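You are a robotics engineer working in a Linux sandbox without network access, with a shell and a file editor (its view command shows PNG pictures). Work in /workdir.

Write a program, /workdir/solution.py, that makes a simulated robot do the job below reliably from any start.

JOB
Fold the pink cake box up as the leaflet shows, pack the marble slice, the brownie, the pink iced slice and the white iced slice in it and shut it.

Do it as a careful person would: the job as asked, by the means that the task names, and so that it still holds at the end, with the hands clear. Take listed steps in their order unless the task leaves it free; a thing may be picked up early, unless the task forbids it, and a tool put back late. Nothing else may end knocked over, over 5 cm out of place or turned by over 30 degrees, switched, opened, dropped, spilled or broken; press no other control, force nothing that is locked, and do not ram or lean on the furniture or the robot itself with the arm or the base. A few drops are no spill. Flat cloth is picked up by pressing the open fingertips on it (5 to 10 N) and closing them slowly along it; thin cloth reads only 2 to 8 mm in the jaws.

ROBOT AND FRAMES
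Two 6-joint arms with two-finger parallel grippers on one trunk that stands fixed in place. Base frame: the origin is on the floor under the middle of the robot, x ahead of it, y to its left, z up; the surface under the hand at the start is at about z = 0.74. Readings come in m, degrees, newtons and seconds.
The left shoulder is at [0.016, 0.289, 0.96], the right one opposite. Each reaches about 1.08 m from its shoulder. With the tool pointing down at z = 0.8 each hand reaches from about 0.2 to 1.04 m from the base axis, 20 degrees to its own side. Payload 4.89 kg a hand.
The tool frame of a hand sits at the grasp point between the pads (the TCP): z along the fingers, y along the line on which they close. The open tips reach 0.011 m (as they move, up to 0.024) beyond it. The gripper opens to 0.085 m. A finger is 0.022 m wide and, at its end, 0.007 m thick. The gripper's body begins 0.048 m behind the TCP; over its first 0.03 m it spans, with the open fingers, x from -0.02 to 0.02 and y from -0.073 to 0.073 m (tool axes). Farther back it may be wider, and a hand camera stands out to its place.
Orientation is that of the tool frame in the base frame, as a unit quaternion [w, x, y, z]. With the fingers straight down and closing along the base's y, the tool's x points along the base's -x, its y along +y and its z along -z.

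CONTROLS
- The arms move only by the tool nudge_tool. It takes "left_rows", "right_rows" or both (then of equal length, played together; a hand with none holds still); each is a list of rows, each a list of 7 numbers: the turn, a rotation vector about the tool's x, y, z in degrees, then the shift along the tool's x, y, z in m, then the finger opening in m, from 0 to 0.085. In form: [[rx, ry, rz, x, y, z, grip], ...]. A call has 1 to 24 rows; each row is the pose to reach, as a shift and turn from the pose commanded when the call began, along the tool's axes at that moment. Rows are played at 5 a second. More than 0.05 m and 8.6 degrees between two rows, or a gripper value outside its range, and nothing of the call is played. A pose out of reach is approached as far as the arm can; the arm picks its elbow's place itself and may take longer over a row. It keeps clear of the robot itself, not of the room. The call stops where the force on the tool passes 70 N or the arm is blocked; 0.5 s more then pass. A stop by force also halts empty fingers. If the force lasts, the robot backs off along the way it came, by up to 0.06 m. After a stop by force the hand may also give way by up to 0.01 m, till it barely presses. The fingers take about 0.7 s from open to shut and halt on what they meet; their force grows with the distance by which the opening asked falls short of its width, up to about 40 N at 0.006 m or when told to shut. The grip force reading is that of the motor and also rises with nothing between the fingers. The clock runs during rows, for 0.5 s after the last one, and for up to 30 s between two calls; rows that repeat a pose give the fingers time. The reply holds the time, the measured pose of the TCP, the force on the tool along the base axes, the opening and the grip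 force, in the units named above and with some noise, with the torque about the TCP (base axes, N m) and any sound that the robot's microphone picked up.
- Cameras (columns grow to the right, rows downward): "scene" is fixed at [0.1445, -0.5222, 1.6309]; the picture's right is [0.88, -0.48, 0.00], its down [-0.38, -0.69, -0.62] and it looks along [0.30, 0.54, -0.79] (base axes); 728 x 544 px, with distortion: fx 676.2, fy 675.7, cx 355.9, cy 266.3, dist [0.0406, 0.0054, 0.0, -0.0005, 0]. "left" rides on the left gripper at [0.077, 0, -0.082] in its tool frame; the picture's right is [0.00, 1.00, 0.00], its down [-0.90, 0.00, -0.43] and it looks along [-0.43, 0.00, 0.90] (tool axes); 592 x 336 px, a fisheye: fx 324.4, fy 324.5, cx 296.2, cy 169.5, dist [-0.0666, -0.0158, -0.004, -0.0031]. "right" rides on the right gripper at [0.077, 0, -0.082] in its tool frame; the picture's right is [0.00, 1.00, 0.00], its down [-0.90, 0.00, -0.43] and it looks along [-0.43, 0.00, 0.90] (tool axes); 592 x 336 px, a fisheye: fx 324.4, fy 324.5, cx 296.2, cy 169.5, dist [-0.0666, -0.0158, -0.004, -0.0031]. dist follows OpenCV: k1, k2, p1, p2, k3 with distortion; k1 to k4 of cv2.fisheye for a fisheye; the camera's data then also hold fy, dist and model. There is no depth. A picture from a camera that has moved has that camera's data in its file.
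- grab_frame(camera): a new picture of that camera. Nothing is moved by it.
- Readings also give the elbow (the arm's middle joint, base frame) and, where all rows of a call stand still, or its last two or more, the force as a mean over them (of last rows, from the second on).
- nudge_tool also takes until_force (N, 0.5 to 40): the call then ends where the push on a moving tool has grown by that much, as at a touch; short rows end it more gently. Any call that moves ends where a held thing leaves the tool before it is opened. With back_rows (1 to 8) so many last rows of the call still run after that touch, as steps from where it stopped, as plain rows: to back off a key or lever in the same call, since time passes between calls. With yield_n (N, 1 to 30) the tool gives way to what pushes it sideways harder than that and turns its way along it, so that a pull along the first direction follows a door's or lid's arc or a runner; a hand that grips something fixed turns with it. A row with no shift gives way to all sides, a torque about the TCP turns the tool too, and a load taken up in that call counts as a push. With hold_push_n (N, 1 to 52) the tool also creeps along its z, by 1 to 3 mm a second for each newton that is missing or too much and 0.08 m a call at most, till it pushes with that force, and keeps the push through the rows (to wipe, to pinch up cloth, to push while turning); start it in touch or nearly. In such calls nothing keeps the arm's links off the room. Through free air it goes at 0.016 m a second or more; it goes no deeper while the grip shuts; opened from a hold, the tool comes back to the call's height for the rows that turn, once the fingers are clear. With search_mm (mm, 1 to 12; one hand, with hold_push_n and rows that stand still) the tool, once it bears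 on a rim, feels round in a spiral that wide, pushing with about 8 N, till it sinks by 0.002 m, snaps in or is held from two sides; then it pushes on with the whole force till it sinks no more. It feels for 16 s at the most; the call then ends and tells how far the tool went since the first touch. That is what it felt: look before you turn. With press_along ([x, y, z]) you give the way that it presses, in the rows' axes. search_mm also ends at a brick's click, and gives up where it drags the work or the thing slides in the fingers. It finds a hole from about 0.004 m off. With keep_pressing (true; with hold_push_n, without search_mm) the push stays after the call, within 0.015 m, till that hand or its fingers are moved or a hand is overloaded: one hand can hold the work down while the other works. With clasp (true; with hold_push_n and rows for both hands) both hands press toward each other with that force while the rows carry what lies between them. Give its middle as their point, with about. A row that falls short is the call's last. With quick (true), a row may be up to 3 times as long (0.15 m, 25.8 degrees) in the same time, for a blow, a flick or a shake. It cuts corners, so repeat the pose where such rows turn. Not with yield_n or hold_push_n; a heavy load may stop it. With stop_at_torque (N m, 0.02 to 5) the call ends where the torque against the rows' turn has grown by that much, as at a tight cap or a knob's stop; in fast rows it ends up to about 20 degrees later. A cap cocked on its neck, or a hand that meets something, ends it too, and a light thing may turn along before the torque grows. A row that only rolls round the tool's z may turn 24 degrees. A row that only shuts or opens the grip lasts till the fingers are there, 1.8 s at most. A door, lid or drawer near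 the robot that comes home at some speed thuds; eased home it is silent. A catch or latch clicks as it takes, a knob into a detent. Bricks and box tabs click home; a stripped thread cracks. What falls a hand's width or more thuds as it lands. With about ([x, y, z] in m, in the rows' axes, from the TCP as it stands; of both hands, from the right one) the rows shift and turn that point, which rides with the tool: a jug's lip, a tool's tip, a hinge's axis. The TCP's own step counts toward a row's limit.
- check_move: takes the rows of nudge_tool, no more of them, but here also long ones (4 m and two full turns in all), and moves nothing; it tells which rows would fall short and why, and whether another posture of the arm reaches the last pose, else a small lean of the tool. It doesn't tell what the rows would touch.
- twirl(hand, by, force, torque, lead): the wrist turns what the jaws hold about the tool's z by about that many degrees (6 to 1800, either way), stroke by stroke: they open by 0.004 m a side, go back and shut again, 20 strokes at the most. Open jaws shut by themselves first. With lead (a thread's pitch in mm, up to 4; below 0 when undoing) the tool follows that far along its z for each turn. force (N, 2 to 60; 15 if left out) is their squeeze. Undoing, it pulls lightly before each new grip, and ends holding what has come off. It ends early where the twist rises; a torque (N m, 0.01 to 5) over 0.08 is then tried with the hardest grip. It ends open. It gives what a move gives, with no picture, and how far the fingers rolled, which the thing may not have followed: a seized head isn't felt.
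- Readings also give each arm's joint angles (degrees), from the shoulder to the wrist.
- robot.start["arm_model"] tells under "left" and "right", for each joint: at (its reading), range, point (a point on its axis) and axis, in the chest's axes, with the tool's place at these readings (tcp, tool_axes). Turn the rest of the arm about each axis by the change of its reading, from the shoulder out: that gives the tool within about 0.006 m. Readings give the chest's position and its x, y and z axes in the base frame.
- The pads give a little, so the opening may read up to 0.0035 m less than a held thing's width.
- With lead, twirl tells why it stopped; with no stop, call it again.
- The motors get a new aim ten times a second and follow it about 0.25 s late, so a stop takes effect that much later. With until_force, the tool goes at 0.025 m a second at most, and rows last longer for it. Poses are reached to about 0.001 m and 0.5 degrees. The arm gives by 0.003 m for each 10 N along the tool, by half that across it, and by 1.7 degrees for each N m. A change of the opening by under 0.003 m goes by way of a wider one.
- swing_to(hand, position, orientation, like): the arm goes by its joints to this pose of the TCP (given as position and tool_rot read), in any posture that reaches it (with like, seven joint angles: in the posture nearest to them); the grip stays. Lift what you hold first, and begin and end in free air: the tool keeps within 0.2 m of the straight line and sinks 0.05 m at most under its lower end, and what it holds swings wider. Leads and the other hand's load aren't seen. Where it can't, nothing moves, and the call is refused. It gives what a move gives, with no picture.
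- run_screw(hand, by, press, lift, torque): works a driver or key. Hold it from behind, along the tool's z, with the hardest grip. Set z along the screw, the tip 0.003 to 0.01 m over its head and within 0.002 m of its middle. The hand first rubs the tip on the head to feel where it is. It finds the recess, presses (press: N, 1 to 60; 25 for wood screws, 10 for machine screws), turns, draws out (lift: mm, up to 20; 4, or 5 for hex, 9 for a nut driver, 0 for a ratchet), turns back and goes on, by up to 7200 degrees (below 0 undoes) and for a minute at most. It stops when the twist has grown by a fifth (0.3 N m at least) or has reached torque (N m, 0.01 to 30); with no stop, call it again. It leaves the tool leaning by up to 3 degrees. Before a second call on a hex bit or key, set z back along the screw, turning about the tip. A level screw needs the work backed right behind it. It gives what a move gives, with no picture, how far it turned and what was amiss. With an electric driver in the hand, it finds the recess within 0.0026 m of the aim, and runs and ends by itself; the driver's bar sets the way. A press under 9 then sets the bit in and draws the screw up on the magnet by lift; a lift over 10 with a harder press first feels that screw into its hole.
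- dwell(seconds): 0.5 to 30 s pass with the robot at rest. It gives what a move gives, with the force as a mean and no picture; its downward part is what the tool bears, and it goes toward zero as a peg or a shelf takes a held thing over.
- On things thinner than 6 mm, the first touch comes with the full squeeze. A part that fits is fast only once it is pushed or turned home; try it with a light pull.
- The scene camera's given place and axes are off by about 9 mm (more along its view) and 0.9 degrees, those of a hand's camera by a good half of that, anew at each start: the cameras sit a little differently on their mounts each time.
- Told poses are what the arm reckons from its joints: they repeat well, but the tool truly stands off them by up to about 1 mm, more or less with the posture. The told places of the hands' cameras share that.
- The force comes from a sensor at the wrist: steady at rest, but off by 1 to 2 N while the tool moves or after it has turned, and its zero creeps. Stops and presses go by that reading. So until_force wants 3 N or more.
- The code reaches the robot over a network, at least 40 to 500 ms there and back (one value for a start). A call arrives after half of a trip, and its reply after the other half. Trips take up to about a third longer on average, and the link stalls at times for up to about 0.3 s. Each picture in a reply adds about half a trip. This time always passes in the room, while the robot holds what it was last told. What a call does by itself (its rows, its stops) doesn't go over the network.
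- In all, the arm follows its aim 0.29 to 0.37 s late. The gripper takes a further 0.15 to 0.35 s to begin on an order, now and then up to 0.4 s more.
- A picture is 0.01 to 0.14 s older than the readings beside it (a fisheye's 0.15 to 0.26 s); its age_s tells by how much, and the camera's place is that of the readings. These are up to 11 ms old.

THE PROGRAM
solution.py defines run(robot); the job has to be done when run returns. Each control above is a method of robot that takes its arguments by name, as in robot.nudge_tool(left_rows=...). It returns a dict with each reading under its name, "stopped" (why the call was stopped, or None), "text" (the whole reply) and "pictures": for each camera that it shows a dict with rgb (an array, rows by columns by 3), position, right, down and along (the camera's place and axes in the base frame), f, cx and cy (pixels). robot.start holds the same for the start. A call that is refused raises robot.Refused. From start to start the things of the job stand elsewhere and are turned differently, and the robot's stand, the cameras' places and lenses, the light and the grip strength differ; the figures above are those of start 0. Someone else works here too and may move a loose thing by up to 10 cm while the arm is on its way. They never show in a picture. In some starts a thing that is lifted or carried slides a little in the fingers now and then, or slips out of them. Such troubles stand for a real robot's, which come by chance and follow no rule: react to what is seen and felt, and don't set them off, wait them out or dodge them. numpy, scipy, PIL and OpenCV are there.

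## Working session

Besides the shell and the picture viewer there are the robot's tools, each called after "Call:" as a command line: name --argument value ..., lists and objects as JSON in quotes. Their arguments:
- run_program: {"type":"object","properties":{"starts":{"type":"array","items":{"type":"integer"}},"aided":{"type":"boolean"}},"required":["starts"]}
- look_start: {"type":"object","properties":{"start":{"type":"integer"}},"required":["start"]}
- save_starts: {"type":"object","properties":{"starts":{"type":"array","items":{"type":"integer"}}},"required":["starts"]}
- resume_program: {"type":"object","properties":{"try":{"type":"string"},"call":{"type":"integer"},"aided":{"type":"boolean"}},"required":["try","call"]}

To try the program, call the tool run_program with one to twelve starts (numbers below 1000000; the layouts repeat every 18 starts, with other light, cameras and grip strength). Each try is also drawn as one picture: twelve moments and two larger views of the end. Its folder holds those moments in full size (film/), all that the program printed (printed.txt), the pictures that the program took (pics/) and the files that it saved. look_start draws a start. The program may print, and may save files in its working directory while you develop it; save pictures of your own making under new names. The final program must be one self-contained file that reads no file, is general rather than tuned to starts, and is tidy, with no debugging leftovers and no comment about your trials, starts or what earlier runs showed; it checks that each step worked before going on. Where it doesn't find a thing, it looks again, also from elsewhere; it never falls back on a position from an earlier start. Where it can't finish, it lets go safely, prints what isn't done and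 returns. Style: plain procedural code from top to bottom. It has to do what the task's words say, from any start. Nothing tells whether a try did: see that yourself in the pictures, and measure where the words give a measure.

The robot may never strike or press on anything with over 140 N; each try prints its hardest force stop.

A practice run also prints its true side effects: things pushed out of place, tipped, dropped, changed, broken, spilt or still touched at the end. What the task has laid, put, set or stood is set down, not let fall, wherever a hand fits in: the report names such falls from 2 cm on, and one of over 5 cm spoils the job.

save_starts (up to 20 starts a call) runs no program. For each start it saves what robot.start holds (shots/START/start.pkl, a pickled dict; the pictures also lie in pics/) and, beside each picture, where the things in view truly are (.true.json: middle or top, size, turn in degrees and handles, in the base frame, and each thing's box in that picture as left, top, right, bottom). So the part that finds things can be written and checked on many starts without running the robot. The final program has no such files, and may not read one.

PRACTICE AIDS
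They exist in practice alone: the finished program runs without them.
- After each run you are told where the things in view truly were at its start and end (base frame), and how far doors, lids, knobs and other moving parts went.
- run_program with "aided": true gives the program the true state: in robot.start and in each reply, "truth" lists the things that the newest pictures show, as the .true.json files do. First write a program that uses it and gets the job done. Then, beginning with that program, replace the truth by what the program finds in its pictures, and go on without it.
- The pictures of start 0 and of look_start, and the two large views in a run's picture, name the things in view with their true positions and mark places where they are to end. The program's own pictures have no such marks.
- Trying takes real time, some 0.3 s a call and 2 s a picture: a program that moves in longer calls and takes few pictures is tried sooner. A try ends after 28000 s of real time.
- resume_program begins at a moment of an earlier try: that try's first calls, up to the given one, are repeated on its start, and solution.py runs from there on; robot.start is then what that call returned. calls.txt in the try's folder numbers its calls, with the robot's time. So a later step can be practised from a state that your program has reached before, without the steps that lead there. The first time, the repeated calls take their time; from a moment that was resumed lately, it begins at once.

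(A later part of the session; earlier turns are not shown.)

```bash
cd /workdir/dev; cat vision.py vision2.py look.py
```

```text
def panel(parent, hinge, out, corners):
    """A panel of the flat blank: what it hangs on, a point and the axis of its crease, and points along its outline."""
    corners = np.array([(*corner, 0.0) for corner in corners + corners[:1]])
    outline, along = [], []
    for a, b in zip(corners, corners[1:]):
        count = int(np.linalg.norm(b - a) / 0.005) + 1
        outline += [a + (b - a) * k / count for k in range(count)]
        along += [k > 0 for k in range(count)]
    return dict(parent=parent, hinge=np.array([*hinge, 0.0]), axis=np.cross([*out, 0.0], UP), outline=np.array(outline),
                along=np.array(along))


def strip(parent, near, far, half_width, far_half_width=None):
    far_half_width = far_half_width or half_width
    return panel(parent, (near, 0), (np.sign(far - near), 0),
                 [(near, half_width), (far, far_half_width), (far, -far_half_width), (near, -half_width)])


def blank():
    top = -HALF_DEPTH - WALL
    panels = {"base": strip(None, -HALF_DEPTH, HALF_DEPTH, HALF_WIDTH),
              "front wall": strip("base", -HALF_DEPTH, top, HALF_WIDTH),
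              "wall top": strip("front wall", top, top - WALL_TOP, LID_HALF_WIDTH),
              "inner wall": strip("wall top", top - WALL_TOP, top - WALL_TOP - INNER_WALL, 0.0935, 0.0912),
              "back wall": strip("base", HALF_DEPTH, LID_HINGE, HALF_WIDTH),
              "lid": strip("back wall", LID_HINGE, FLAP_HINGE, LID_HALF_WIDTH),
              "flap": strip("lid", FLAP_HINGE, FLAP_HINGE + FLAP, 0.087, 0.076)}
    side = [(-EAR_HINGE, HALF_WIDTH), (-EAR_HINGE, HALF_WIDTH + WALL), (EAR_HINGE, HALF_WIDTH + WALL), (EAR_HINGE, HALF_WIDTH)]
    ear = [(EAR_HINGE, 0.0985), (0.1205, 0.0985), (0.1205, 0.137), (0.1, 0.1465), (EAR_HINGE, 0.1465)]
    wing = [(0.1225, LID_HALF_WIDTH), (0.126, 0.102), (0.134, 0.1125), (0.146, 0.123), (0.16, 0.1308), (0.174, 0.1367),
            (0.217, 0.1367), (0.234, LID_HALF_WIDTH)]
    for hand, s in SIDE.items():
        panels[hand + " side"] = panel("base", (0, s * HALF_WIDTH), (0, s), [(u, s * v) for u, v in side])
        panels[hand + " wing"] = panel("lid", (0, s * LID_HALF_WIDTH), (0, s), [(u, s * v) for u, v in wing])
        for name, end in END.items():
            panels[f"{hand} {name} ear"] = panel(hand + " side", (end * EAR_HINGE, 0), (end, 0), [(end * u, s * v) for u, v in ear])
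    return panels


PANELS = blank()
SPLITS = np.cumsum([len(part["outline"]) for part in PANELS.values()])[:-1]
ALONG = np.concatenate([part["along"] for part in PANELS.values()])


def outlines(box, bend):
    """The panels' outlines in the base frame, on both faces of the card."""
    frames, points = {None: (turn(UP, box[2]), np.array([box[0], box[1], TABLE + CARD / 2]))}, []
    for name, part in PANELS.items():
        (rot, shift), fold = frames[part["parent"]], turn(part["axis"], bend[name])
        rot, shift = frames[name] = rot @ fold, shift + rot @ (part["hinge"] - fold @ part["hinge"])
        points.append(part["outline"] @ rot.T + shift + np.multiply.outer([[-CARD / 2], [CARD / 2]], rot[:, 2]))
    return np.concatenate(points, axis=1)


def view_of(hand, picture):
    view = dict(picture, hand=hand, axes=np.array([picture["right"], picture["down"], picture["along"]]))
    smooth = cv2.GaussianBlur(picture["rgb"].astype(np.float32), (0, 0), 0.8)
    view["pink"] = np.log(smooth + 4) @ np.float32([1, -1.7, 0.7])
    view["light"] = smooth[..., 1] / np.percentile(smooth[..., 1], 85)
    view["vote"] = np.where(view["pink"] > PINK, 1.0 * (view["light"] > 0.15), -1.0 * (view["light"] > 0.45)).astype(np.float32)
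    return view


def project(view, points):
    """Pixels of points (base frame) in a hand camera's fisheye picture."""
    mount = state["mount"][view["hand"]]
    seen = (points - view["position"]) @ (cv2.Rodrigues(mount[3:])[0] @ view["axes"]).T + mount[:3]
    off = np.hypot(seen[..., 0], seen[..., 1]) + 1e-9
    angle = np.arctan2(off, seen[..., 2])
    near = np.minimum(angle, 1.2)
    radius = near * np.polyval([*view["dist"][::-1], 1], near ** 2) + angle - near
    return seen[..., :2] * (radius / off)[..., None] * (view["f"], view["fy"]) + (view["cx"], view["cy"])


def sample(image, pixels):
    pixels = pixels.astype(np.float32)
    return cv2.remap(image, pixels[..., 0], pixels[..., 1], cv2.INTER_LINEAR)


def shadow(view, pixels):
    """The part of the picture that the outlines cover."""
    mask = np.zeros(view["pink"].shape, np.uint8)
    for face in pixels:
        for polygon in np.split(np.round(face * 8).astype(np.int32), SPLITS):
            cv2.fillPoly(mask, [polygon], 1, shift=3)
    return mask


def climb(score, start, steps, rounds=5):
    """Pattern search for the best score."""
    best, value = np.array(start, float), score(start)
    for moves in (np.diag(steps) / 2 ** k for k in range(rounds)):
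        for _ in range(8):
            before = value
            for step in (*moves, *-moves):
                tried = score(best + step)
                if tried > value:
                    best, value = best + step, tried
            if value == before:
                break
    return best, value


def find_edges(view, points, reach):
    """Looks across the box's expected outline for the step from pink to the table. Gives the points that have one, the
    face of each, the outward normals and the pixels found."""
    pixels = project(view, points)
    mask = shadow(view, pixels)
    normal = (np.roll(pixels[0], -1, axis=0) - np.roll(pixels[0], 1, axis=0))[:, ::-1] * (1, -1)
    normal[SPLITS - 1], normal[-1] = normal[SPLITS - 2], normal[-2]
    normal /= np.linalg.norm(normal, axis=1, keepdims=True) + 1e-9
    covered = sample(mask, pixels.mean(axis=0)[:, None] + normal[:, None] * np.array([-5, -3, 3, 5])[:, None])
    normal[covered[:, 2] > 0] *= -1
    index = np.flatnonzero(ALONG & (covered[:, 0] == covered[:, 1]) & (covered[:, 2] == covered[:, 3]) & (covered[:, 1] != covered[:, 2]))
    if not len(index):
        return index, index, normal[index], normal[index]
    face = ((pixels[1] - pixels[0]) * normal).sum(axis=1)[index] > 0
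    normal, start = normal[index], pixels[face.astype(int), index]
    offsets = np.arange(-reach - 3, reach + 3.1, 0.5)
    lines = start[:, None] + normal[:, None] * offsets[:, None]
    pink, light, rows = sample(view["pink"], lines), sample(view["light"], lines), np.arange(len(index))
    at = (pink[:, 4:-8] + pink[:, 2:-10] - pink[:, 8:-4] - pink[:, 10:-2]).argmax(axis=1) + 6
    window = pink[rows[:, None], at[:, None] + np.arange(-6, 7)]
    inner, outer = window[:, :2].mean(axis=1), window[:, -2:].mean(axis=1)
    share = np.clip((window - outer[:, None]) / (inner - outer + 1e-6)[:, None], 0, 1)
    found = start + normal * (offsets[at] + (share.sum(axis=1) - 6.5) / 2)[:, None]
    good = (inner - outer > 0.2) & (outer < PINK) & (light[rows, at + 6] > 0.4) & (light[rows, at - 6] > 0.15)
    return index[good], face[good].astype(int), normal[good], found[good]


def fit_box(views, loose, mounts=()):
    """Fits the box's place, the loose panels' angles and the named cameras' mounts to the pink outline. loose gives
    for each panel how far its angle may be from what is expected. Tells how many points of the outline agree."""
    start = np.concatenate([state["box"], [state["bend"][name] for name in loose], *[state["mount"][hand] for hand in mounts]])
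    doubt = np.array([0.05, 0.05, 20, *loose.values(), *[0.006, 0.006, 0.006, 0.012, 0.012, 0.012] * len(mounts)])

    def posed(off):
        values = start + off * doubt
        state["box"] = values[:3]
        state["bend"].update(zip(loose, values[3:]))
        state["mount"].update(zip(mounts, values[3 + len(loose):].reshape(-1, 6)))
        return outlines(state["box"], state["bend"])

    def misfit(off):
        points = posed(off)
        return np.concatenate([((project(view, points[face, index]) - found) * normal).sum(axis=1)
                               for view, (index, face, normal, found) in zip(views, edges)] + [off * 0.7])

    off = np.zeros(len(start))
    for reach in (14, 7, 4, 3):
        edges = [find_edges(view, posed(off), reach) for view in views]
        off = least_squares(misfit, off, loss="cauchy", f_scale=reach / 5, diff_step=1e-4, max_nfev=12).x
    return int((np.abs(misfit(off)[:-len(off)]) < 1.2).sum())


def search_box(views, loose, turns):
    """Moves the model until it covers the most pink and the least table."""
    def score(values):
        points = outlines(values[:3], {**state["bend"], **dict(zip(loose, values[3:]))})[1:]
        off = (values[3:] - expected) / list(loose.values())
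        return sum((view["vote"] * shadow(view, project(view, points))).sum() for view in views) - 8 * off @ off

    expected = np.array([state["bend"][name] for name in loose])
    starts = [np.concatenate([state["box"] + (0, 0, degrees), expected]) for degrees in turns]
    best = max((climb(score, start, [0.024, 0.024, 12, *loose.values()]) for start in starts), key=lambda found: found[1])[0]
    state["box"] = best[:3]
    state["bend"].update(zip(loose, best[3:]))


def from_above(view, corner, size, height, step):
    """The picture's log colours, laid out on a level plane: rows along y, columns along x. NaN where it shows nothing."""
    x, y = np.meshgrid(*(np.arange(low, low + length, step) for low, length in zip(corner, size)))
    pixels = project(view, np.stack([x, y, np.full_like(x, height)], axis=-1))
    light = np.log(sample(view["rgb"].astype(np.float32), pixels) + 4)
    light[(pixels < 1).any(axis=-1) | (pixels > np.array(view["pink"].shape[::-1]) - 2).any(axis=-1)] = np.nan
    return light


def likeness_to(name, light):
    """How much each place looks like this slice (0 to 1), and how yellow it is."""
    def above(value, low, high):
        return np.clip((value - low) / (high - low), 0, 1)

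    light = cv2.GaussianBlur(light, (0, 0), 0.8)
    around = cv2.resize(median_filter(light[::6, ::6], (19, 19, 1)), light.shape[1::-1])
    red, green, blue = np.moveaxis(light - around, -1, 0)
    dark = np.percentile(light[..., 0], 65) - light[..., 0]
    pink, yellow = red + 0.7 * blue - 1.7 * green, green - blue
    likeness = {"marble slice": above(red - blue, 0.12, 0.4),
                "brownie": above(dark, 0.35, 0.8),
                "pink iced slice": above(pink, 0.1, 0.35) * above(red, -0.4, -0.15),
                "white iced slice": above(blue, 0.08, 0.28) * above(-pink, -0.3, -0.15)}[name].astype(np.float32)
    return cv2.morphologyEx(likeness, cv2.MORPH_OPEN, cv2.getStructuringElement(cv2.MORPH_ELLIPSE, (15, 15))), yellow


def find_slice(view, name, near, reach, floor):
    """Place and turn (x, y, degrees of its length) of a slice that lies on floor within reach of near, or None."""
    step, corner = 0.001, np.asarray(near[:2]) - reach - 0.06
    light = from_above(view, corner, [2 * reach + 0.12] * 2, floor + SLICE_HEIGHT, step)
    unseen = np.isnan(light[..., 0])
    if unseen.all():
        return None
    light[unseen] = np.median(light[~unseen], axis=0)
    likeness, yellow = likeness_to(name, light)
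    half = np.array([SLICE_LENGTH, SLICE_WIDTH]) / 2 / step
    grid = np.stack(np.meshgrid(np.linspace(-1, 1, 13), np.linspace(-1, 1, 13)), axis=-1)
    rim, normals = np.stack([grid[0], grid[-1], grid[:, 0], grid[:, -1]]), np.array([(0, -1), (0, 1), (-1, 0), (1, 0)])
    below_camera = (np.array(view["position"][:2]) - corner) / step
    slant = (0.003 if "iced" in name else SLICE_HEIGHT) / (view["position"][2] - floor)

    def sides(pose, margins):
        """Mean likeness along each side, so far outside it. A side that faces the camera shows its flank too."""
        rot, flank = turn(UP, pose[2])[:2, :2].T, (below_camera - pose[:2]) * slant
        points = np.concatenate([rim * (half + margin) for margin in margins], axis=1) @ rot
        return sample(likeness, pose[:2] + points + flank * (normals @ rot @ flank > 0)[:, None, None]).mean(axis=1)

    def score(pose):
        return sides(pose, (-12, -8, -4, -2, -1)).mean() - sides(pose, (1, 2, 4)).mean()

    blobs = cv2.GaussianBlur(likeness, (0, 0), 11) - cv2.GaussianBlur(likeness, (0, 0), 24)
    blobs[np.hypot(*np.indices(blobs.shape) - (len(blobs) - 1) / 2) > reach / step] = -1
    best, found = 0.0, None
    for _ in range(6 if reach > 0.05 else 2):
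        column, row = cv2.minMaxLoc(blobs)[3]
        cv2.circle(blobs, (column, row), 40, -1, -1)
        pose, value = max((climb(score, (column, row, degrees), (4, 4, 16), 6) for degrees in (0, 60, 120)), key=lambda fit: fit[1])
        tone = sample(yellow, pose[:2] + (grid * half * 0.7) @ turn(UP, pose[2])[:2, :2].T).mean()
        contrast = sides(pose, (-14, -11, -8, -4)).mean() - np.minimum(sides(pose, (3, 5)), sides(pose, (14,))).max()
        if contrast > 0.65 and contrast + value > best and (tone > 0.25) == (name == "marble slice"):
            best, found = contrast + value, np.array([*corner + pose[:2] * step, pose[2]])
    return found


def find_leaflet(view, y):
    """How far ahead the table is clear along this line: the x of the leaflet's foot, or None."""
    step, first = 0.002, state["box"][0] + 0.25
    light = from_above(view, (first, y - 0.12), (0.3, 0.24), TABLE, step)
    pink = cv2.dilate(np.nan_to_num(light @ np.float32([1, -1.7, 0.7])), np.ones((5, 7))) > PINK
    lines = cv2.morphologyEx(np.nan_to_num(light[..., 1]), cv2.MORPH_BLACKHAT, np.ones((1, 9))) > 0.13
    share = cv2.dilate((lines & ~pink).astype(np.float32), np.ones((1, 5))).mean(axis=0)
    return first + step * (np.argmax(share > 0.25) + 2) if share.max() > 0.25 else None


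def picture(hand):
    return view_of(hand, state["robot"].grab_frame(camera=hand)["pictures"][hand])


def look_from(**ways):
    """Takes the hands along their ways, lets them settle and gives their cameras' views."""
    move(**ways)
    wait(0.5)
    return [picture(hand) for hand in ways]


def watching(hand, aside=0.0):
    """Pose from which the hand's camera sees the whole box."""
    return tool(hand, (0.05, SIDE[hand] * (0.1 + aside), 0.25), None, (0, SIDE[hand] * (11 + 100 * aside)), OPEN)


def match_box(views, unsure=(), turns=(0,)):
    """Brings the model up to date, both from where it was and from a wide search, and keeps the better. The panels
    named as unsure may stand at any angle. Tells whether the box was made out."""
    loose = {name: 4.0 for name, angle in state["bend"].items() if angle > 5 and name not in state["fixed"]}
    loose.update(dict.fromkeys(unsure, 30.0))
    box, bend, fits = state["box"], dict(state["bend"]), []
    for wide in (False, True):
        state["box"], state["bend"] = box, dict(bend)
        if wide:
            search_box(views, dict.fromkeys(unsure, 30.0), turns)
        fits.append((fit_box(views, loose), state["box"], state["bend"]))
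    agreeing, found_box, found_bend = max(fits, key=lambda fit: fit[0])
    seen = agreeing > 45 * len(views)
    state["box"], state["bend"] = (found_box, found_bend) if seen else (box, bend)
    return seen


def inspect(expected=None):
    """Both hands rise and look at the box. expected: the angles that the last step should have given its panels."""
    state["bend"].update(expected or {})
    for aside in (0.0, 0.1, 0.05):
        views = look_from(**{hand: way_over(hand, watching(hand, aside), 0.2) for hand in HANDS})
        if match_box(views, expected or (), (0,) if aside == 0 else (0, -40, 40)):
            return
    raise Trouble("the box is out of sight")


def box_stayed(hand):
    """Looks with a watching hand whether the box is still where it was."""
    before, bend = state["box"], dict(state["bend"])
    state["fixed"], fixed = set(PANELS), state["fixed"]
    seen = match_box([picture(hand)])
    stayed = seen and np.linalg.norm((state["box"] - before) / (0.004, 0.004, 2.5)) < 1
    state.update(bend=bend, fixed=fixed, box=before if stayed else state["box"])
    return stayed


def find_blank():
    for x, y in ((0.5, 0.24), (0.45, 0.08), (0.55, 0.38), (0.62, 0.15)):
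        views = look_from(left=[room_pose("left", x, y, 0.3)], right=[room_pose("right", 0.45, -0.26, 0.28)])
        state["box"] = np.array([x - 0.06, y - 0.06, 0.0])
        if match_box(views[:1], turns=range(0, 360, 40)):
            return
    raise Trouble("the blank was not found")


def calibrate():
    """Learns how the hand cameras sit on their mounts, from views of the flat blank with the hands turned three ways."""
    views = []
    for u, height, yaw in ((0.0, 0.17, 0), (0.11, 0.17, 140), (0.05, 0.27, 90)):
        x, y, _ = in_room((u, 0, 0))
        views += look_from(**{hand: [room_pose(hand, x, y + SIDE[hand] * 0.11, height, -SIDE[hand] * yaw)] for hand in HANDS})
    match_box(views)
    if fit_box(views, {}, HANDS) < 60 * len(views):
        raise Trouble("the blank's outline was not made out")
    return views
```

```bash
cd /workdir/dev; cat fold.py
```

```text
def hold(hand, place, force=HOLD_FORCE):
    """Pins the box to the table at place(), while the other hand watches that the box has not been moved."""
    for _ in range(4):
        pose = place()
        go(hand, *way_over(hand, raised(pose, 0.09), 0.2 if state["bend"]["back wall"] > 15 else 0.09))
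        if box_stayed(OTHER[hand]):
            go(hand, shifted(pose, UP * 0.012), pose)
            press_down(hand, force)
            if box_stayed(OTHER[hand]):
                return
        inspect()
    raise Trouble("the box could not be held")


def hold_flat(hand, spot, lean):
    hold(hand, lambda: pressing_pose(hand, spot, None, lean, 0.001))


def on_wall_top(hand, u, lean):
    return shifted(pressing_pose(hand, (u, SIDE[hand] * 0.05), None, lean), UP * (WALL + 0.003))


def slide_blank(goal):
    """Both hands press on the flat blank and carry it along the table."""
    spots = {"left": (0.185, 0.112), "right": (-0.015, -0.12)}
    move(**{hand: way_over(hand, pressing_pose(hand, spots[hand], gap=0.002), 0.1) for hand in HANDS})
    move(push=14, **{hand: [state["aim"][hand]] * 5 for hand in HANDS})
    start, ways = state["box"], {hand: [] for hand in HANDS}
    steps = int(np.clip((np.hypot(*(goal - start)[:2]) + abs(goal[2] - start[2]) * 0.003) / 0.006, 1, 24))
    for k in range(1, steps + 1):
        state["box"] = start + (goal - start) * k / steps
        for hand in HANDS:
            place, rot, grip = pressing_pose(hand, spots[hand])
            ways[hand].append((np.array([*place[:2], state["aim"][hand][0][2]]), rot, grip))
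    move(push=14, **ways)


def peel(hand, hinge, out, length, yaw=None):
    """Raises a flat panel by friction: the fingertip is pushed against its edge and follows the edge's arc."""
    hinge, out = np.array([*hinge, 0.0]), np.array([*out, 0.0])
    lean = -out[:2] * 1.5
    beside = hinge + out * (length + TIP_HALF_WIDTH + 0.005)
    go(hand, *way_over(hand, tool(hand, beside + UP * 0.003, yaw, lean)))
    go(hand, tool(hand, beside - UP * 0.003, yaw, lean), step=0.001, until_force=3.5)
    go(hand, shifted(state["aim"][hand], -UP * 0.0003))
    press(hand, -out, 10)
    start, radius = state["aim"][hand], length - 0.0035
    go(hand, *[shifted(start, box_axes() @ (out * radius * (cos(a) - 1) + UP * radius * sin(a)))
               for a in (3, 7, 12, 20, 28, 36, 45)])
    clear = hinge + out * (length + TIP_HALF_WIDTH + 0.0085)
    go(hand, tool(hand, clear + UP * 0.032, yaw), tool(hand, clear + UP * 0.004, yaw))


def crease(hand, name, hinge, out, length, angle, seconds, yaw=None):
    """Pushes a panel over to angle with the fingers' narrow side, holds it there and lets it back."""
    def at(a):
        if a <= 90:
            reach, height = length * cos(a), max(0.004, length * sin(a) - 0.012 + 0.005 * a / 90)
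        else:
            reach, height = (length - 0.007) * cos(a), (length - 0.007) * sin(a) + 0.002 * sin(a - 90)
        return tool(hand, (*np.array(hinge) + np.array(out) * (reach + TIP_HALF_WIDTH), height), yaw)

    start = max(15, state["bend"][name] - 25)
    if start > 15:
        go(hand, *way_over(hand, at(start)))
    else:
        peel(hand, hinge, out, length, yaw)
    go(hand, *[at(a) for a in np.linspace(start, angle, int((angle - start) / 11) + 2)])
    wait(seconds)
    go(hand, *[at(a) for a in np.linspace(angle, 70, 5)[1:]], raised(at(60), length + 0.023))


def fold_side(hand, extra):
    s = SIDE[hand]
    hold_flat(OTHER[hand], (0, -s * 0.04), (0, -s * 25))
    crease(hand, hand + " side", (0, s * HALF_WIDTH), (0, s), WALL, 142 + extra, 6)


def fold_ear(hand, end, angle, seconds):
    """Swings an ear in, past its place, and lets it back. end: 1 at the back, -1 at the front. The finger slides up on
    the way, which keeps the ear's tip off the floor."""
    s = SIDE[hand]

    def at(a, height=None):
        height = height or np.interp(a, (30, 105), (0.022, 0.036))
        hinge = np.array([end * EAR_HINGE, s * (HALF_WIDTH + np.interp(a, (90, 150), (0.003, 0.009))), height])
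        along, outer = np.array([end * cos(a), -s * sin(a), 0]), np.array([end * sin(a), s * cos(a), 0])
        radius = np.interp(a, (0, 90, 150), (0.048, 0.036, 0.038))
        return tool(hand, hinge + along * radius + outer * (TIP_HALF_WIDTH * abs(cos(a)) + 0.016 * abs(sin(a))))

    go(hand, *way_over(hand, at(-18), 0.08), *[at(a) for a in (*np.linspace(0, 75, 6), *np.linspace(90, angle, 5))])
    wait(seconds)
    go(hand, *[at(a, 0.037) for a in np.linspace(angle, 60, 7)[1:]], raised(at(60, 0.037), 0.08))


def fold_ears(hand, extra):
    s = SIDE[hand]
    hold_flat(OTHER[hand], (0, -s * 0.04), (0, -s * 25))
    for name, angle, seconds in (("front", 154, 1), ("back", 163, 3)):
        if not in_place(f"{hand} {name} ear"):
            fold_ear(hand, END[name], angle + extra / 2, seconds + extra / 4)
    outside, upright = (tool(hand, (0, s * (HALF_WIDTH + TIP_HALF_WIDTH + gap), 0.036)) for gap in (0.03, 0.002))
    go(hand, *way_over(hand, outside, 0.08), upright, upright, outside)


def roll_front(hand):
    """Raises the front wall by its inner wall, rolls that over the ears and pinches the two together."""
    def way(angle):
        return np.array([-cos(angle), 0, sin(angle)])

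    def on_inner_wall(wall, bend, distance):
        return (np.array([-HALF_DEPTH, 0, CARD / 2]) + way(wall) * WALL + way(wall + bend / 2) * WALL_TOP
                + way(wall + bend) * distance + way(wall + bend - 90) * CARD / 2)

    def leading_finger(spot, normal, spin, lean, grip):
        """The finger that is to go inside stands over spot, with its nearest corner in the plane there."""
        axes = box_axes().T @ tool(hand, spot, 180 - spin, (lean, 0))[1]
        stand_off = TIP_HALF_WIDTH * abs(axes[:, 0] @ normal) + PAD / 2 * abs(axes[:, 1] @ normal)
        return tool(hand, spot + normal * stand_off + axes[:, 1] * (grip + PAD) / 2, 180 - spin, (lean, 0), grip)

    def on_edge(wall, bend):
        edge = on_inner_wall(wall, bend, INNER_WALL)
        return leading_finger(np.array([edge[0], 0, max(0.002, edge[2] - 0.007)]), way(0), 0, 0, 0.05)

    def on_face(wall, bend, distance, spin=90, lean=0, grip=0.05):
        return leading_finger(on_inner_wall(wall, bend, distance), way(wall + bend - 90), spin, lean, grip)

    peel(hand, (-HALF_DEPTH - WALL - WALL_TOP / 2, 0.0), (-1, 0), INNER_WALL + WALL_TOP / 2, 180)
    go(hand, *[shifted(on_edge(0, 0), box_axes() @ way(0) * 0.008)] * 4)
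    go(hand, *[on_edge(*a) for a in ((0, 5), (0, 17), (1, 28), (4, 39), (9, 49), (16, 58), (25, 65))])
    go(hand, *[on_face(*a) for a in ((32, 69, 0.041, 0), (40, 73, 0.038, 0), (47, 77, 0.037, 15))])
    go(hand, *[on_face(*a) for a in ((54, 80, 0.037, 45, -3), (61, 83, 0.037, 70, -6), (68, 86, 0.037, 90, -9))])
    go(hand, *[on_face(*a) for a in ((76, 89, 0.037, 90, -12), (83, 93, 0.037, 90, -12))])
    go(hand, *[on_face(*a) for a in ((86, 100, 0.037, 90, -12), (87, 107, 0.037, 90, -9, 0.044))])
    for bend, lean, grip in ((120, -5, 0.037), (135, 0, 0.030), (150, 0, 0.0225), (165, 0, 0.0145)):
        go(hand, *[on_face(89, bend, 0.034 + PAD / 2 * cos(bend - 90), 90, lean, grip)] * 2)
    go(hand, *[tool(hand, (-HALF_DEPTH + WALL_TOP / 2, 0, 0.018))] * 4)


def fold_front(extra):
    """The right hand rolls the front wall up; the left then presses on its top till the tabs click into their slots."""
    hold_flat("left", (0.042, 0), (32, 0))
    roll_front("right")
    pinch, top = state["aim"]["right"], shifted(on_wall_top("left", -HALF_DEPTH + WALL_TOP / 2, (0, 28)), UP * 0.003)
    go("left", raised(state["aim"]["left"], 0.07), tool("left", (0.02, 0.06, 0.08), None, (10, 25)), shifted(top, UP * 0.015), top)
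    go("right", *[gripping(pinch, 0.01)] * 3)
    press_down("left", 48)
    state["heard"] = ""
    for _ in range(3):
        go("right", *[pinch] * 3)
        go("right", *[gripping(pinch, 0.03)] * 3)
        if "click" in state["heard"]:
            break
    go("left", raised(state["aim"]["left"], 0.08), tool("left", (0, 0.17, 0.11)))


def fold_wing(hand, extra):
    s = SIDE[hand]
    hold_flat(OTHER[hand], (0.165, -s * 0.035), (0, -s * 25))
    crease(hand, hand + " wing", (0.196, s * LID_HALF_WIDTH), (0, s), WING, 162 + extra / 2, 5 + extra / 2)


def fold_flap(extra):
    """The flap is creased only lightly: its spring against the front wall keeps the lid shut."""
    hold_flat("right", (0.165, -0.035), (0, -25))
    crease("left", "flap", (FLAP_HINGE, 0.03), (1, 0), FLAP, 124 + extra, 2, 0)


def raise_back(extra):
    """Takes a wing and swings the back wall up by it: with the left hand if the box is far out, else with the right."""
    def swung(pose, degrees):
        pivot, rot = in_room((HALF_DEPTH, 0, CARD / 2)), turn(box_axes()[:, 1], -degrees)
        return pivot + rot @ (pose[0] - pivot), rot @ pose[1], pose[2]

    hand = "left" if state["box"][0] > 0.465 else "right"
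    s, wing, start = SIDE[hand], state["bend"][hand + " wing"], state["bend"]["back wall"]
    hold(OTHER[hand], lambda: on_wall_top(OTHER[hand], -HALF_DEPTH + WALL_TOP / 2 - 0.002, (-4, -s * 22)))
    rot = box_axes() @ turn((1, 0, 0), s * (wing - 90)) @ turn((0, 1, 0), 26) @ np.diag([-1.0, 1.0, -1.0])
    spot = (0.183, s * (LID_HALF_WIDTH + 0.02 * cos(wing)), CARD / 2 + 0.02 * sin(wing))
    pinch = (in_room(spot) - rot[:, 2] * tip_reach(0), rot, 0.0)
    arc = [swung(pinch, a) for a in np.linspace(start, 90, 13)]
    ready, last = gripping(arc[0], 0.026), gripping(arc[7], 0.026)
    go(hand, *way_over(hand, shifted(ready, -ready[1][:, 2] * 0.045)), ready, *[arc[0]] * 4)
    go(hand, *arc[1:])
    wait(5 + extra)
    go(hand, *arc[11:6:-1], *[last] * 4)
    go(hand, shifted(last, -last[1][:, 2] * 0.05))


def shut_lid(extra):
    """The right hand pins the front wall. The left pushes the lid up from behind, hooks the flap in with one finger while
    the other bears on the lid, and presses the lid home."""
    def way(slope):
        return np.array([cos(slope), 0, sin(slope)])

    def corner(back, lid):
        return np.array([HALF_DEPTH, 0.03, CARD / 2]) + way(back) * WALL + way(back + lid) * LID

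    def behind(back):
        return tool("left", corner(back, 0) + (TIP_HALF_WIDTH + 0.001, 0, -0.012), 0)

    def on_lid(back, lid, distance, lean, spin=90, grip=0.0):
        """The rear fingertip's foremost edge touches the lid so far below the flap's crease."""
        normal = way(back + lid - 90)
        spot = corner(back, lid) - way(back + lid) * distance + normal * CARD / 2
        if grip:
            return tool("left", spot + way(180 - lean) * grip / 2, None, (lean, 0), grip)
        edge, tilt = TIP_HALF_WIDTH * cos(spin) + PAD * sin(spin), 180 - back - lid - lean
        return tool("left", spot + (normal * abs(sin(tilt)) - way(back + lid) * cos(tilt)) * edge, -spin, (lean, 0))

    def tucking(back, lid, flap, grip=0.048, distance=0.024):
        rear = np.sqrt(grip ** 2 - (distance * sin(flap)) ** 2) - distance * cos(flap)
        return on_lid(back, lid, rear, 180 - back - lid - np.degrees(np.arcsin(distance * sin(flap) / grip)), 90, grip)

    hold("right", lambda: tool("right", (-HALF_DEPTH - 0.0055, -0.045, WALL + CARD + 0.002), 0, (-22, -12)), 20)
    start = min(state["bend"]["back wall"], 60) - 12
    go("left", *way_over("left", behind(start), 0.22))
    go("left", *[behind(back) for back in np.linspace(start, 90, 8)])
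    go("left", *[on_lid(90, lid, 0.012, lid * 0.8, 0) for lid in (9, 18, 27, 36, 43, 50)])
    go("left", *[on_lid(90, 50, 0.012, 40, spin) for spin in (30, 60, 90)])
    go("left", *[on_lid(90, 50, 0.028, 38, 90, 0.048)] * 3)
    go("left", *[tucking(*a) for a in ((89, 52, 55), (88, 54, 72), (87, 57, 85))], step=0.01)
    go("left", *[tucking(*a) for a in ((86, 61, 96), (86, 65, 102), (86, 70, 102))], step=0.01)
    go("left", tucking(86, 78, 101), step=0.006)
    go("left", *[on_lid(87, 77, 0.046, lean, 90, 0.06) for lean in (-12, -6, 0, 6, 12)])
    go("left", *[on_lid(*a, 0.046, 15, 90, 0.06) for a in ((88, 82), (89, 87), (90, 92))], step=0.004)
    wait(3)
    go("left", raised(state["aim"]["left"], 0.12))
```

```bash
cd /workdir/dev; cat pack.py main.py dbg.py
```

```text
def grasping(place, height, grip=OPEN):
    """The right hand over a slice, to close along its length."""
    return room_pose("right", *place[:2], height, (place[2] + 90) % 180, grip)


def search_slice(name):
    """Looks for a slice where it was seen last, then all round."""
    x, y = state["tray"]
    for ahead, left in ((0, 0), (0, 0.14), (0, -0.14), (0.14, 0), (0, 0.28)):
        view, = look_from(right=way_over("right", room_pose("right", x + ahead, y + left - 0.03, 0.25), 0.2))
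        place = find_slice(view, name, (x + ahead, y + left), 0.2, TRAY_FLOOR)
        if place is not None:
            return place
    raise Trouble(f"the {name} was not found")


def pick_slice(name):
    """Hovers over a slice till it is seen between the fingers, then takes it. Tells whether it is held."""
    place = state["slices"].get(name)
    for _ in range(6):
        if place is None:
            place = search_slice(name)
        view, = look_from(right=way_over("right", grasping(place, 0.075), 0.075))
        before, place = place, find_slice(view, name, place, 0.04, TRAY_FLOOR)
        if place is not None and np.hypot(*(place - before)[:2]) < 0.01 and abs(sin(place[2] - before[2])) < 0.2:
            break
    else:
        raise Trouble(f"the {name} could not be made out from near")
    state["slices"].pop(name, None)
    low = grasping(place, TRAY_FLOOR - TABLE + GRIP_HEIGHT, 0.08)
    go("right", raised(low, 0.04))
    if go("right", low, step=0.006, until_force=6):
        go("right", *[grasping(place, TRAY_FLOOR - TABLE + GRIP_HEIGHT, SLICE_GRIP)] * 4)
    go("right", raised(state["aim"]["right"], 0.045), step=0.015)
    return holds_slice()


def holds_slice():
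    return state["reply"]["right_grip_force"] > 4 and SLICE_GRIP < state["reply"]["right_gripper_width"] < SLICE_LENGTH + 0.004


def place_slice(v):
    """Carries the held slice over the wall and sets it down on the box's floor."""
    def over(height, across=v, grip=SLICE_GRIP):
        return tool("right", (0.003, across, height), grip=grip)

    go("right", over(0.045, -0.145), over(0.078, -0.135))
    for _ in range(3):
        if not go("right", over(0.078), step=0.03) or box_stayed("left"):
            break
    if holds_slice():
        go("right", over(CARD + GRIP_HEIGHT + 0.028), step=0.02)
        go("right", over(CARD + GRIP_HEIGHT - 0.003), step=0.003, until_force=4)
        go("right", *[gripping(state["aim"]["right"], SLICE_LENGTH + 0.005)] * 3)
    go("right", raised(state["aim"]["right"], 0.09), step=0.02)


def lies_in_box(view, name, v):
    place = find_slice(view, name, in_room((0.003, v, 0)), 0.03, TABLE + CARD)
    return place is not None and (np.abs(in_box(np.array([*place[:2], 0]))[:2]) < (0.02, 0.067)).all()


def pack(name, v):
    for _ in range(4):
        if pick_slice(name):
            place_slice(v)
            view, = look_from(right=[tool("right", (0.003, v + 0.03, 0.12), grip=OPEN)])
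            if lies_in_box(view, name, v):
                return
    raise Trouble(f"the {name} is not in the box")


def in_place(name):
    low, high = ANGLES[name.removeprefix("left ").removeprefix("right ")][1:]
    return low <= state["bend"][name] <= high


def fold(names, step, *arguments):
    """Does a folding step and looks whether its panels stand as they should; if not, again with more over-folding."""
    for extra in (0, 8, 16):
        step(*arguments, extra)
        inspect({name: ANGLES[name.removeprefix("left ").removeprefix("right ")][0] for name in names})
        if all(in_place(name) for name in names):
            return
    raise Trouble("the " + " and ".join(name for name in names if not in_place(name)) + " did not stay in place")


def find_things():
    find_blank()
    for x, y in ((0.45, -0.26), (0.45, -0.38), (0.36, -0.2), (0.58, -0.2)):
        view, = look_from(right=[room_pose("right", x, y, 0.28)])
        places = {name: find_slice(view, name, (x, y + 0.05), 0.22, TRAY_FLOOR) for name in SLICES}
        state["slices"] = {name: place for name, place in places.items() if place is not None}
        if len(state["slices"]) >= 3:
            state["tray"] = np.mean(list(state["slices"].values()), axis=0)[:2]
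            return
    raise Trouble("the slices were not found")


def make_room():
    """Slides the blank to lie square, wholly on the table and clear of the leaflet and the tray."""
    views = calibrate()
    turned = next(iter(state["slices"].values()))[2]
    y = max(0.14, state["tray"][1] + TRAY_HALF_LENGTH * abs(sin(turned)) + TRAY_HALF_WIDTH * abs(cos(turned)) + 0.195)
    feet = [foot for foot in (find_leaflet(view, y) for view in views) if foot]
    if not feet:
        raise Trouble("the leaflet's foot was not found")
    goal = np.array([np.median(feet) - FLAP_HINGE - FLAP - 0.05, y, 0.0])
    for _ in range(5):
        if (np.abs(state["box"] - goal) < (0.012, 0.015, 4)).all():
            return
        slide_blank(goal)
        inspect()
    raise Trouble("the blank could not be slid clear")


def fold_box():
    for hand in HANDS:
        fold([hand + " side"], fold_side, hand)
    for hand in HANDS:
        fold([hand + " front ear", hand + " back ear"], fold_ears, hand)
    fold(["front wall", "wall top", "inner wall"], fold_front)
    for hand in HANDS:
        fold([hand + " wing"], fold_wing, hand)
    fold(["flap"], fold_flap)
    fold(["back wall"], raise_back)


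def pack_box():
    move(left=[watching("left", 0.14)])
    for name, v in zip(SLICES, (0.06, 0.02, -0.02, -0.06)):
        pack(name, v)
    inspect()


def shut_box():
    for _ in range(3):
        shut_lid(0)
        inspect({"back wall": 88, "lid": 92, "flap": 87})
        if state["bend"]["back wall"] + state["bend"]["lid"] > 174 and state["bend"]["back wall"] > 82:
            return
    raise Trouble("the lid did not stay shut")


def run(robot):
    begin(robot)
    try:
        find_things()
        make_room()
        inspect()
        fold_box()
        pack_box()
        shut_box()
    except Trouble as trouble:
        print("Not done:", trouble)


import sys, pickle
MOCK = False
TR, CALLS, LOG = {}, [0], []
def ab(n):
    n = n.replace('pink cake box ', '').replace('lid wing', 'wing').replace('lid flap', 'flap')
    return ''.join(w[0] for w in n.split()) if ' ' in n else n
def log(*a):
    if not MOCK:
        with open('log.txt', 'a') as f: f.write(' '.join(str(x) for x in a).replace(', ', ',') + '\n')
def where():
    f, names = sys._getframe(2), []
    while f:
        if f.f_code.co_name not in ('go', 'move', 'g', 'wait', 'run', 'real_run', 'press', 'picture', '<listcomp>', 'look_from', 'fold', 'fold_box', 'pack_box', 'wrapped') and f.f_globals is globals(): names.append(f.f_code.co_name)
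        f = f.f_back
    return '/'.join(names[::-1][-2:])
LAST = {}
def truth_line(r, all_=False):
    s = ''
    for t in sorted(r.get('truth') or [], key=lambda t: t['name']):
        TR[t['name']] = t; n = t['name']
        if 'now' in t: v = '%.0f' % (t['now'] + 0.01)
        elif 'centre' in t and 'leaflet' not in n and 'crock' not in n:
            v = '%s/%.0f/t%.0f' % (np.round(in_box(np.array(t['centre'])) * 1000).astype(int).tolist(), (t['yaw'] + 180 - state['box'][2]) % 180 - 90, t['tilt'])
        else: continue
        key = v if 'now' in t else (tuple(t['centre']), t['yaw'], t['tilt'])
        if LAST.get(n, '0') != key: s += ' %s=%s' % ('box' if n == 'pink cake box' else ab(n), v)
        LAST[n] = key
    return s
class Wrap:
    def __init__(s, robot): s.robot = robot
    def __getattr__(s, k):
        f = getattr(s.robot, k)
        if k not in ('nudge_tool', 'dwell', 'grab_frame'): return f
        def g(**a):
            CALLS[0] += 1; w = where()
            if MOCK: s.robot.tag = w
            r = f(**a)
            if MOCK: return r
            t = '%d %s' % (CALLS[0], w)
            if k == 'grab_frame': t += ' pic ' + a['camera']
            else:
                t += ' t%.0f%s' % (r['clock'], ' STOP(%s)' % r['stopped'][:28] if r['stopped'] else '')
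                for h in HANDS:
                    F = box_axes().T @ np.array(r[h + '_ft_force'])
                    if h + '_rows' in a:
                        q = r[h + '_tool_rot']; R = Rotation.from_quat([*q[1:], q[0]]).as_matrix(); gw = r[h + '_gripper_width']
                        t += ' %s%s g%.1f' % (h[0].upper(), np.round(in_box(np.array(r[h + '_position']) + R[:, 2] * tip_reach(min(gw, 0.085))) * 1000, 1).tolist(), gw * 1000)
                        if r[h + '_grip_force'] > 3 and gw > 0.002: t += '/%.0fN' % r[h + '_grip_force']
                    if np.abs(F).max() > 2.5: t += ' F%s%s' % (h[0], np.round(F).astype(int).tolist())
                t += ''.join(' <%s>' % l[:70] for l in r['text'].split('\n') if l and not l.startswith(('clock', 'left', 'right', 'chest', 'truth', 'stops so far', 'stopped')) and 'as was asked' not in l)
            log(t + ' |' + truth_line(r))
            return r
        return g
def traced(name, after):
    f = globals()[name]
    def wrapped(*a, **k):
        r = f(*a, **k); after(r, *a, **k); return r
    globals()[name] = wrapped
def after_match(r, views, unsure=(), turns=None):
    T = {ab(n): t['now'] for n, t in TR.items() if 'now' in t}
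    e = np.round(in_box(np.array(TR['pink cake box']['centre']))[:2] * 1000, 1).tolist() if 'pink cake box' in TR else ''
    log('   MATCH', len(views), r, FITS[-2:], np.round(state['box'], 4).tolist(), 'true at', e, ' '.join('%s=%.0f(%s)' % (ab(n), a, '%.0f' % T[ab(n)] if ab(n) in T else '?') for n, a in state['bend'].items() if abs(a) > 1 or n in unsure) if len(views) > 1 else '')
def after_slice(r, view, name, near, reach, floor):
    T = TR.get(name)
    log('   SLICE', name, reach, None if r is None else np.round(r, 3).tolist(), 'err', np.round(np.r_[(r[:2] - T['centre'][:2]) * 1000, (r[2] - T['yaw']) % 180 - 90], 1).tolist() if T and r is not None else '')
def after_inspect(r, *a):
    if not MOCK:
        pickle.dump({k: v for k, v in state.items() if k not in ('robot', 'reply')}, open('state_%03d.pkl' % CALLS[0], 'wb')); log('   SAVED', CALLS[0])
FITS = []
traced('fit_box', lambda r, *a: FITS.append(r)); traced('match_box', after_match); traced('find_slice', after_slice); traced('inspect', after_inspect)
real_run = run
def run(robot):
    real_run(Wrap(robot))
```

```bash
cd /workdir/dev; cat m4.py t5.py t3.py cam.py; grep -n "def true_box" -A22 old/dbg.py; cat mk.sh mockrun.py; ls ../runs | tail; nproc
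```

```text
def run(robot):
    robot=Wrap(robot); begin(robot); out=[]
    find_blank()
    x0,y0,_=in_room((0.055,0,0))
    def snap(name,hands):
        wait(0.5)
        for h in hands:
            r=robot.grab_frame(camera=h)
            if not MOCK: out.append((name,h,r['pictures'][h],{k:v for k,v in state['reply'].items() if k.startswith(h)}))
    for dx,dy,z,yaw in ((0,.11,.27,90),(0,.11,.27,90),(-.055,.11,.17,0),(-.055,.11,.17,0),(-.055,.11,.28,0),(.055,.11,.17,140),(.055,.11,.28,140),(.15,.13,.2,90),(-.13,.13,.2,90),(0,.13,.12,90)):
        move(**{h:[room_pose(h,x0+dx,y0+SIDE[h]*dy,z,-SIDE[h]*yaw)] for h in HANDS}); snap((dx,dy,z,yaw),HANDS)
    park={h:room_pose(h,x0,y0+SIDE[h]*0.33,0.28) for h in HANDS}
    move(**{h:[park[h]] for h in HANDS})
    for h in HANDS:
        for dx,dy,z,yaw in ((0,0,.25,90),(0,0,.25,0),(0,0,.25,-70),(0,0,.15,-70),(0,0,.15,0),(0,0,.15,90)):
            go(h,room_pose(h,x0+dx,y0+SIDE[h]*dy,z,-SIDE[h]*yaw)); snap((dx,dy,z,yaw),[h])
        go(h,park[h])
    if not MOCK: pickle.dump((out,TR),open('survey.pkl','wb'))
import pickle,time,sys,cam,glob
exec(open('/workdir/dev/motion.py').read()+open('/workdir/dev/vision.py').read()+open('/workdir/dev/vision2.py').read()+open('/workdir/dev/look.py').read())
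ims=[]
for s,box in ((0,[0.409,0.124,-14.4]),(9,[0.443,0.207,13.1])):
    F=sorted(glob.glob(f'/workdir/runs/038_start{s}/pics/*.png'))[6:12]
    V=[view_of(f.split('_')[-1][:-4],cam.load(f[:-4])) for f in F]
    state.update(bend=dict.fromkeys(PANELS, 0.0), mount={hand: np.zeros(6) for hand in HANDS},box=np.array(box),fixed=set())
    n=fit_box(V,{},HANDS); P=outlines(state['box'],state['bend'])
    for v in V:
        i,f,nr,fo=find_edges(v,P,6); p=project(v,P[f,i]); im=v['rgb'].copy()
        for a,b in zip(p,fo): cv2.line(im,tuple(a.astype(int)),tuple((a+(b-a)*15).astype(int)),(0,0,255),1)
        ims.append(im)
cv2.imwrite('/workdir/w/a.png',cv2.resize(np.vstack([np.hstack(ims[i:6:2]) for i in (0,1)]+[np.hstack(ims[6::2])]),None,fx=.8,fy=.8,interpolation=cv2.INTER_AREA)[:,:,::-1])
import pickle,time,sys,cam
exec(open('/workdir/dev/motion.py').read()+open('/workdir/dev/vision.py').read()+open('/workdir/dev/vision2.py').read())
ims=[]
for s in [1,2,3,4,5,6,7,8,9,10,12,16]:
    out,box,TR=pickle.load(open(f'/workdir/runs/037_start{s}/survey.pkl','rb'))
    state.update(bend=dict.fromkeys(PANELS, 0.0), mount={hand: np.zeros(6) for hand in HANDS},box=box.copy())
    V=[view_of(c,p) for n,c,p in out]; fit_box(V[2:],{},HANDS); t=''; t0=time.time()
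    for n in SLICES:
        f=find_slice(V[1],n,(0.45,-0.2),0.22,TRAY_FLOOR); T=TR[n]
        t+=' %s %s'%(None if f is None else np.r_[(f[:2]-T['centre'][:2])*1000,(f[2]-T['yaw'])%180-90].round().astype(int).tolist(),[float('%.2f'%x) for x in state['contrast'][1]])
    L=TR.get('box leaflet',{'centre':[np.nan]})['centre'][0]-0.0965
    print(s,t.replace(', ',','),'%.1fs'%(time.time()-t0),'leaf %.3f'%L,[None if (x:=find_leaflet(v,0.2)) is None else round(float(x),3) for v in (V[0],V[2],V[3],V[5],V[6])])
    ims.append(cam.ortho(out[2][2],(0.55,0.2),0,0.74,(-.4,.4),(-.14,.14),0.002)[:140,:400])
cv2.imwrite('/workdir/w/a.png',np.vstack([np.hstack(ims[i:i+3]) for i in (0,3,6,9)])[:,:,::-1])
import numpy as np, cv2, pickle, json
def project(pic, P):
    P=np.asarray(P,float); d=P-np.array(pic['position'])
    x=d@np.array(pic['right']); y=d@np.array(pic['down']); z=d@np.array(pic['along'])
    k=pic['dist']
    if pic['model']=='fisheye':
        r=np.hypot(x,y)+1e-12; t=np.arctan2(r,z); t2=t*t
        td=t*(1+t2*(k[0]+t2*(k[1]+t2*(k[2]+t2*k[3]))))
        td=np.where(t>1.25,10,td)
        a,b=x/r*td,y/r*td
    else:
        x=x/z;y=y/z;r2=x*x+y*y;f=1+r2*(k[0]+r2*(k[1]+r2*k[4]))
        a=x*f+2*k[2]*x*y+k[3]*(r2+2*x*x); b=y*f+k[2]*(r2+2*y*y)+2*k[3]*x*y
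    return np.stack([pic['f']*a+pic['cx'],pic['fy']*b+pic['cy']],-1)
def ortho(pic,c,yaw,z,ur,vr,res):
    a=np.radians(yaw);u=np.array([np.cos(a),np.sin(a),0]);v=np.array([-u[1],u[0],0])
    U,V=np.meshgrid(np.arange(ur[0],ur[1],res),np.arange(vr[1],vr[0],-res))
    P=np.array([c[0],c[1],z])+U[...,None]*u+V[...,None]*v
    px=project(pic,P).astype(np.float32)
    return cv2.remap(pic['rgb'],px[...,0],px[...,1],cv2.INTER_CUBIC)
def load(path):
    p=json.load(open(path+'.json')); p['rgb']=cv2.imread(path+'.png')[:,:,::-1].copy(); return p
43:def true_box(r=None):
44-    r = r or state['reply']; note(r)
45-    th = {short(t['name']): t for t in r.get('truth') or []}
46-    t = TR['pink cake box']
47-    M = {'pink cake box': (0, 0), 'left side': (0, .096), 'right side': (0, -.096), 'front wall': (-.0645, 0), 'back wall': (.0645, 0)}
48-    if abs(th.get('back wall', {'now': 9})['now']) < 1:
49-        M['lid'] = (0.1167, 0)
50-        if abs(th.get('lid', {'now': 9})['now']) < 1: M.update({'lid flap': (0.239, 0), 'left lid wing': (.178, .0925), 'right lid wing': (.178, -.0925)})
51-    A = np.array([M[n] for n in M if n in th]); B = np.array([th[n].get('pivot', th[n]['centre'])[:2] for n in M if n in th])
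52-    if len(A) < 3:
53-        state['box'] = np.array([*t['centre'][:2], t['yaw'] + 90]); return
54-    a, b = A - A.mean(0), B - B.mean(0)
55-    yaw = np.degrees(np.arctan2((a[:, 0] * b[:, 1] - a[:, 1] * b[:, 0]).sum(), (a * b).sum()))
56-    yaw = np.clip(yaw, t['yaw'] + 89.5, t['yaw'] + 90.5)
57-    state['box'] = np.array([*(B.mean(0) - turn(UP, yaw)[:2, :2] @ A.mean(0)), yaw])
58-def resume(robot, box, grips=(0.0, 0.0)):
59-    begin(count_calls(robot)); state['box'] = np.array(box, float)
60-    for h, g in zip(HANDS, grips):
61-        a = state['aim'][h]; state['aim'][h] = (a[0], a[1], g)
62-        if np.linalg.norm(state['reply'][h + '_ft_force']) > 8: state['aim'][h] = unloaded(h, state['aim'][h])
#!/bin/sh
cd /workdir/dev; cat "$@" > ../solution.py
import sys, mock, numpy as np
for s in map(int,sys.argv[1:]) if len(sys.argv)>1 else range(18):
    G={}; exec(open('/workdir/solution.py').read(),G); r=mock.Mock(s); G['MOCK']=True; st=G['state']; T=r.things
    b=T['pink cake box']; first=[1]
    import pickle,os
    f=f'/workdir/runs/037_start{s}/survey.pkl'
    if os.path.exists(f): T.update(pickle.load(open(f,'rb'))[2])
    foot={2:0.852,7:0.872,9:0.87}.get(s,b['centre'][0]+0.39)
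    T.setdefault('box leaflet',{'centre':[foot+0.0965,b['centre'][1]+0.03,0.87],'yaw':-90})
    def match(views,unsure=(),turns=(0,)):
        if first: st['box']=np.array([*b['centre'][:2],b['yaw']+90]); first.clear()
        return True
    def fs(view,name,near,reach,floor):
        if floor<0.743: return np.array([*near[:2],0])
        t=T.get(name) or {'centre':[b['centre'][0]+0.05,b['centre'][1]-0.33],'yaw':20}
        return np.array([*t['centre'][:2],t['yaw']+90])
    G.update(picture=lambda h:None,match_box=match,fit_box=lambda *a:9999,find_slice=fs,find_leaflet=lambda v,y:T['box leaflet']['centre'][0]-0.0965,holds_slice=lambda:True)
    G['run'](r); print(s,'t=%.0f calls=%d'%(r.t,r.calls),st['box'].round(3),r.report({'arms':15,'self':20,'table':15,'stand':20,'joint':5,'sing':15,'leaflet':15,'reach':-1,'box':5}).replace('[fold_front: arms 2 (link-1-0.005/knob)] [fold_front/press_down: arms 3 (knob/knob)]','').replace('[shut_box/shut_lid: arms 11 (link-1-0.005/link10.005)]',''),flush=True)
037_start5
037_start6
037_start7
037_start8
037_start9
038_start0
038_start9
039_start0
039_start7
039_start9
2
```

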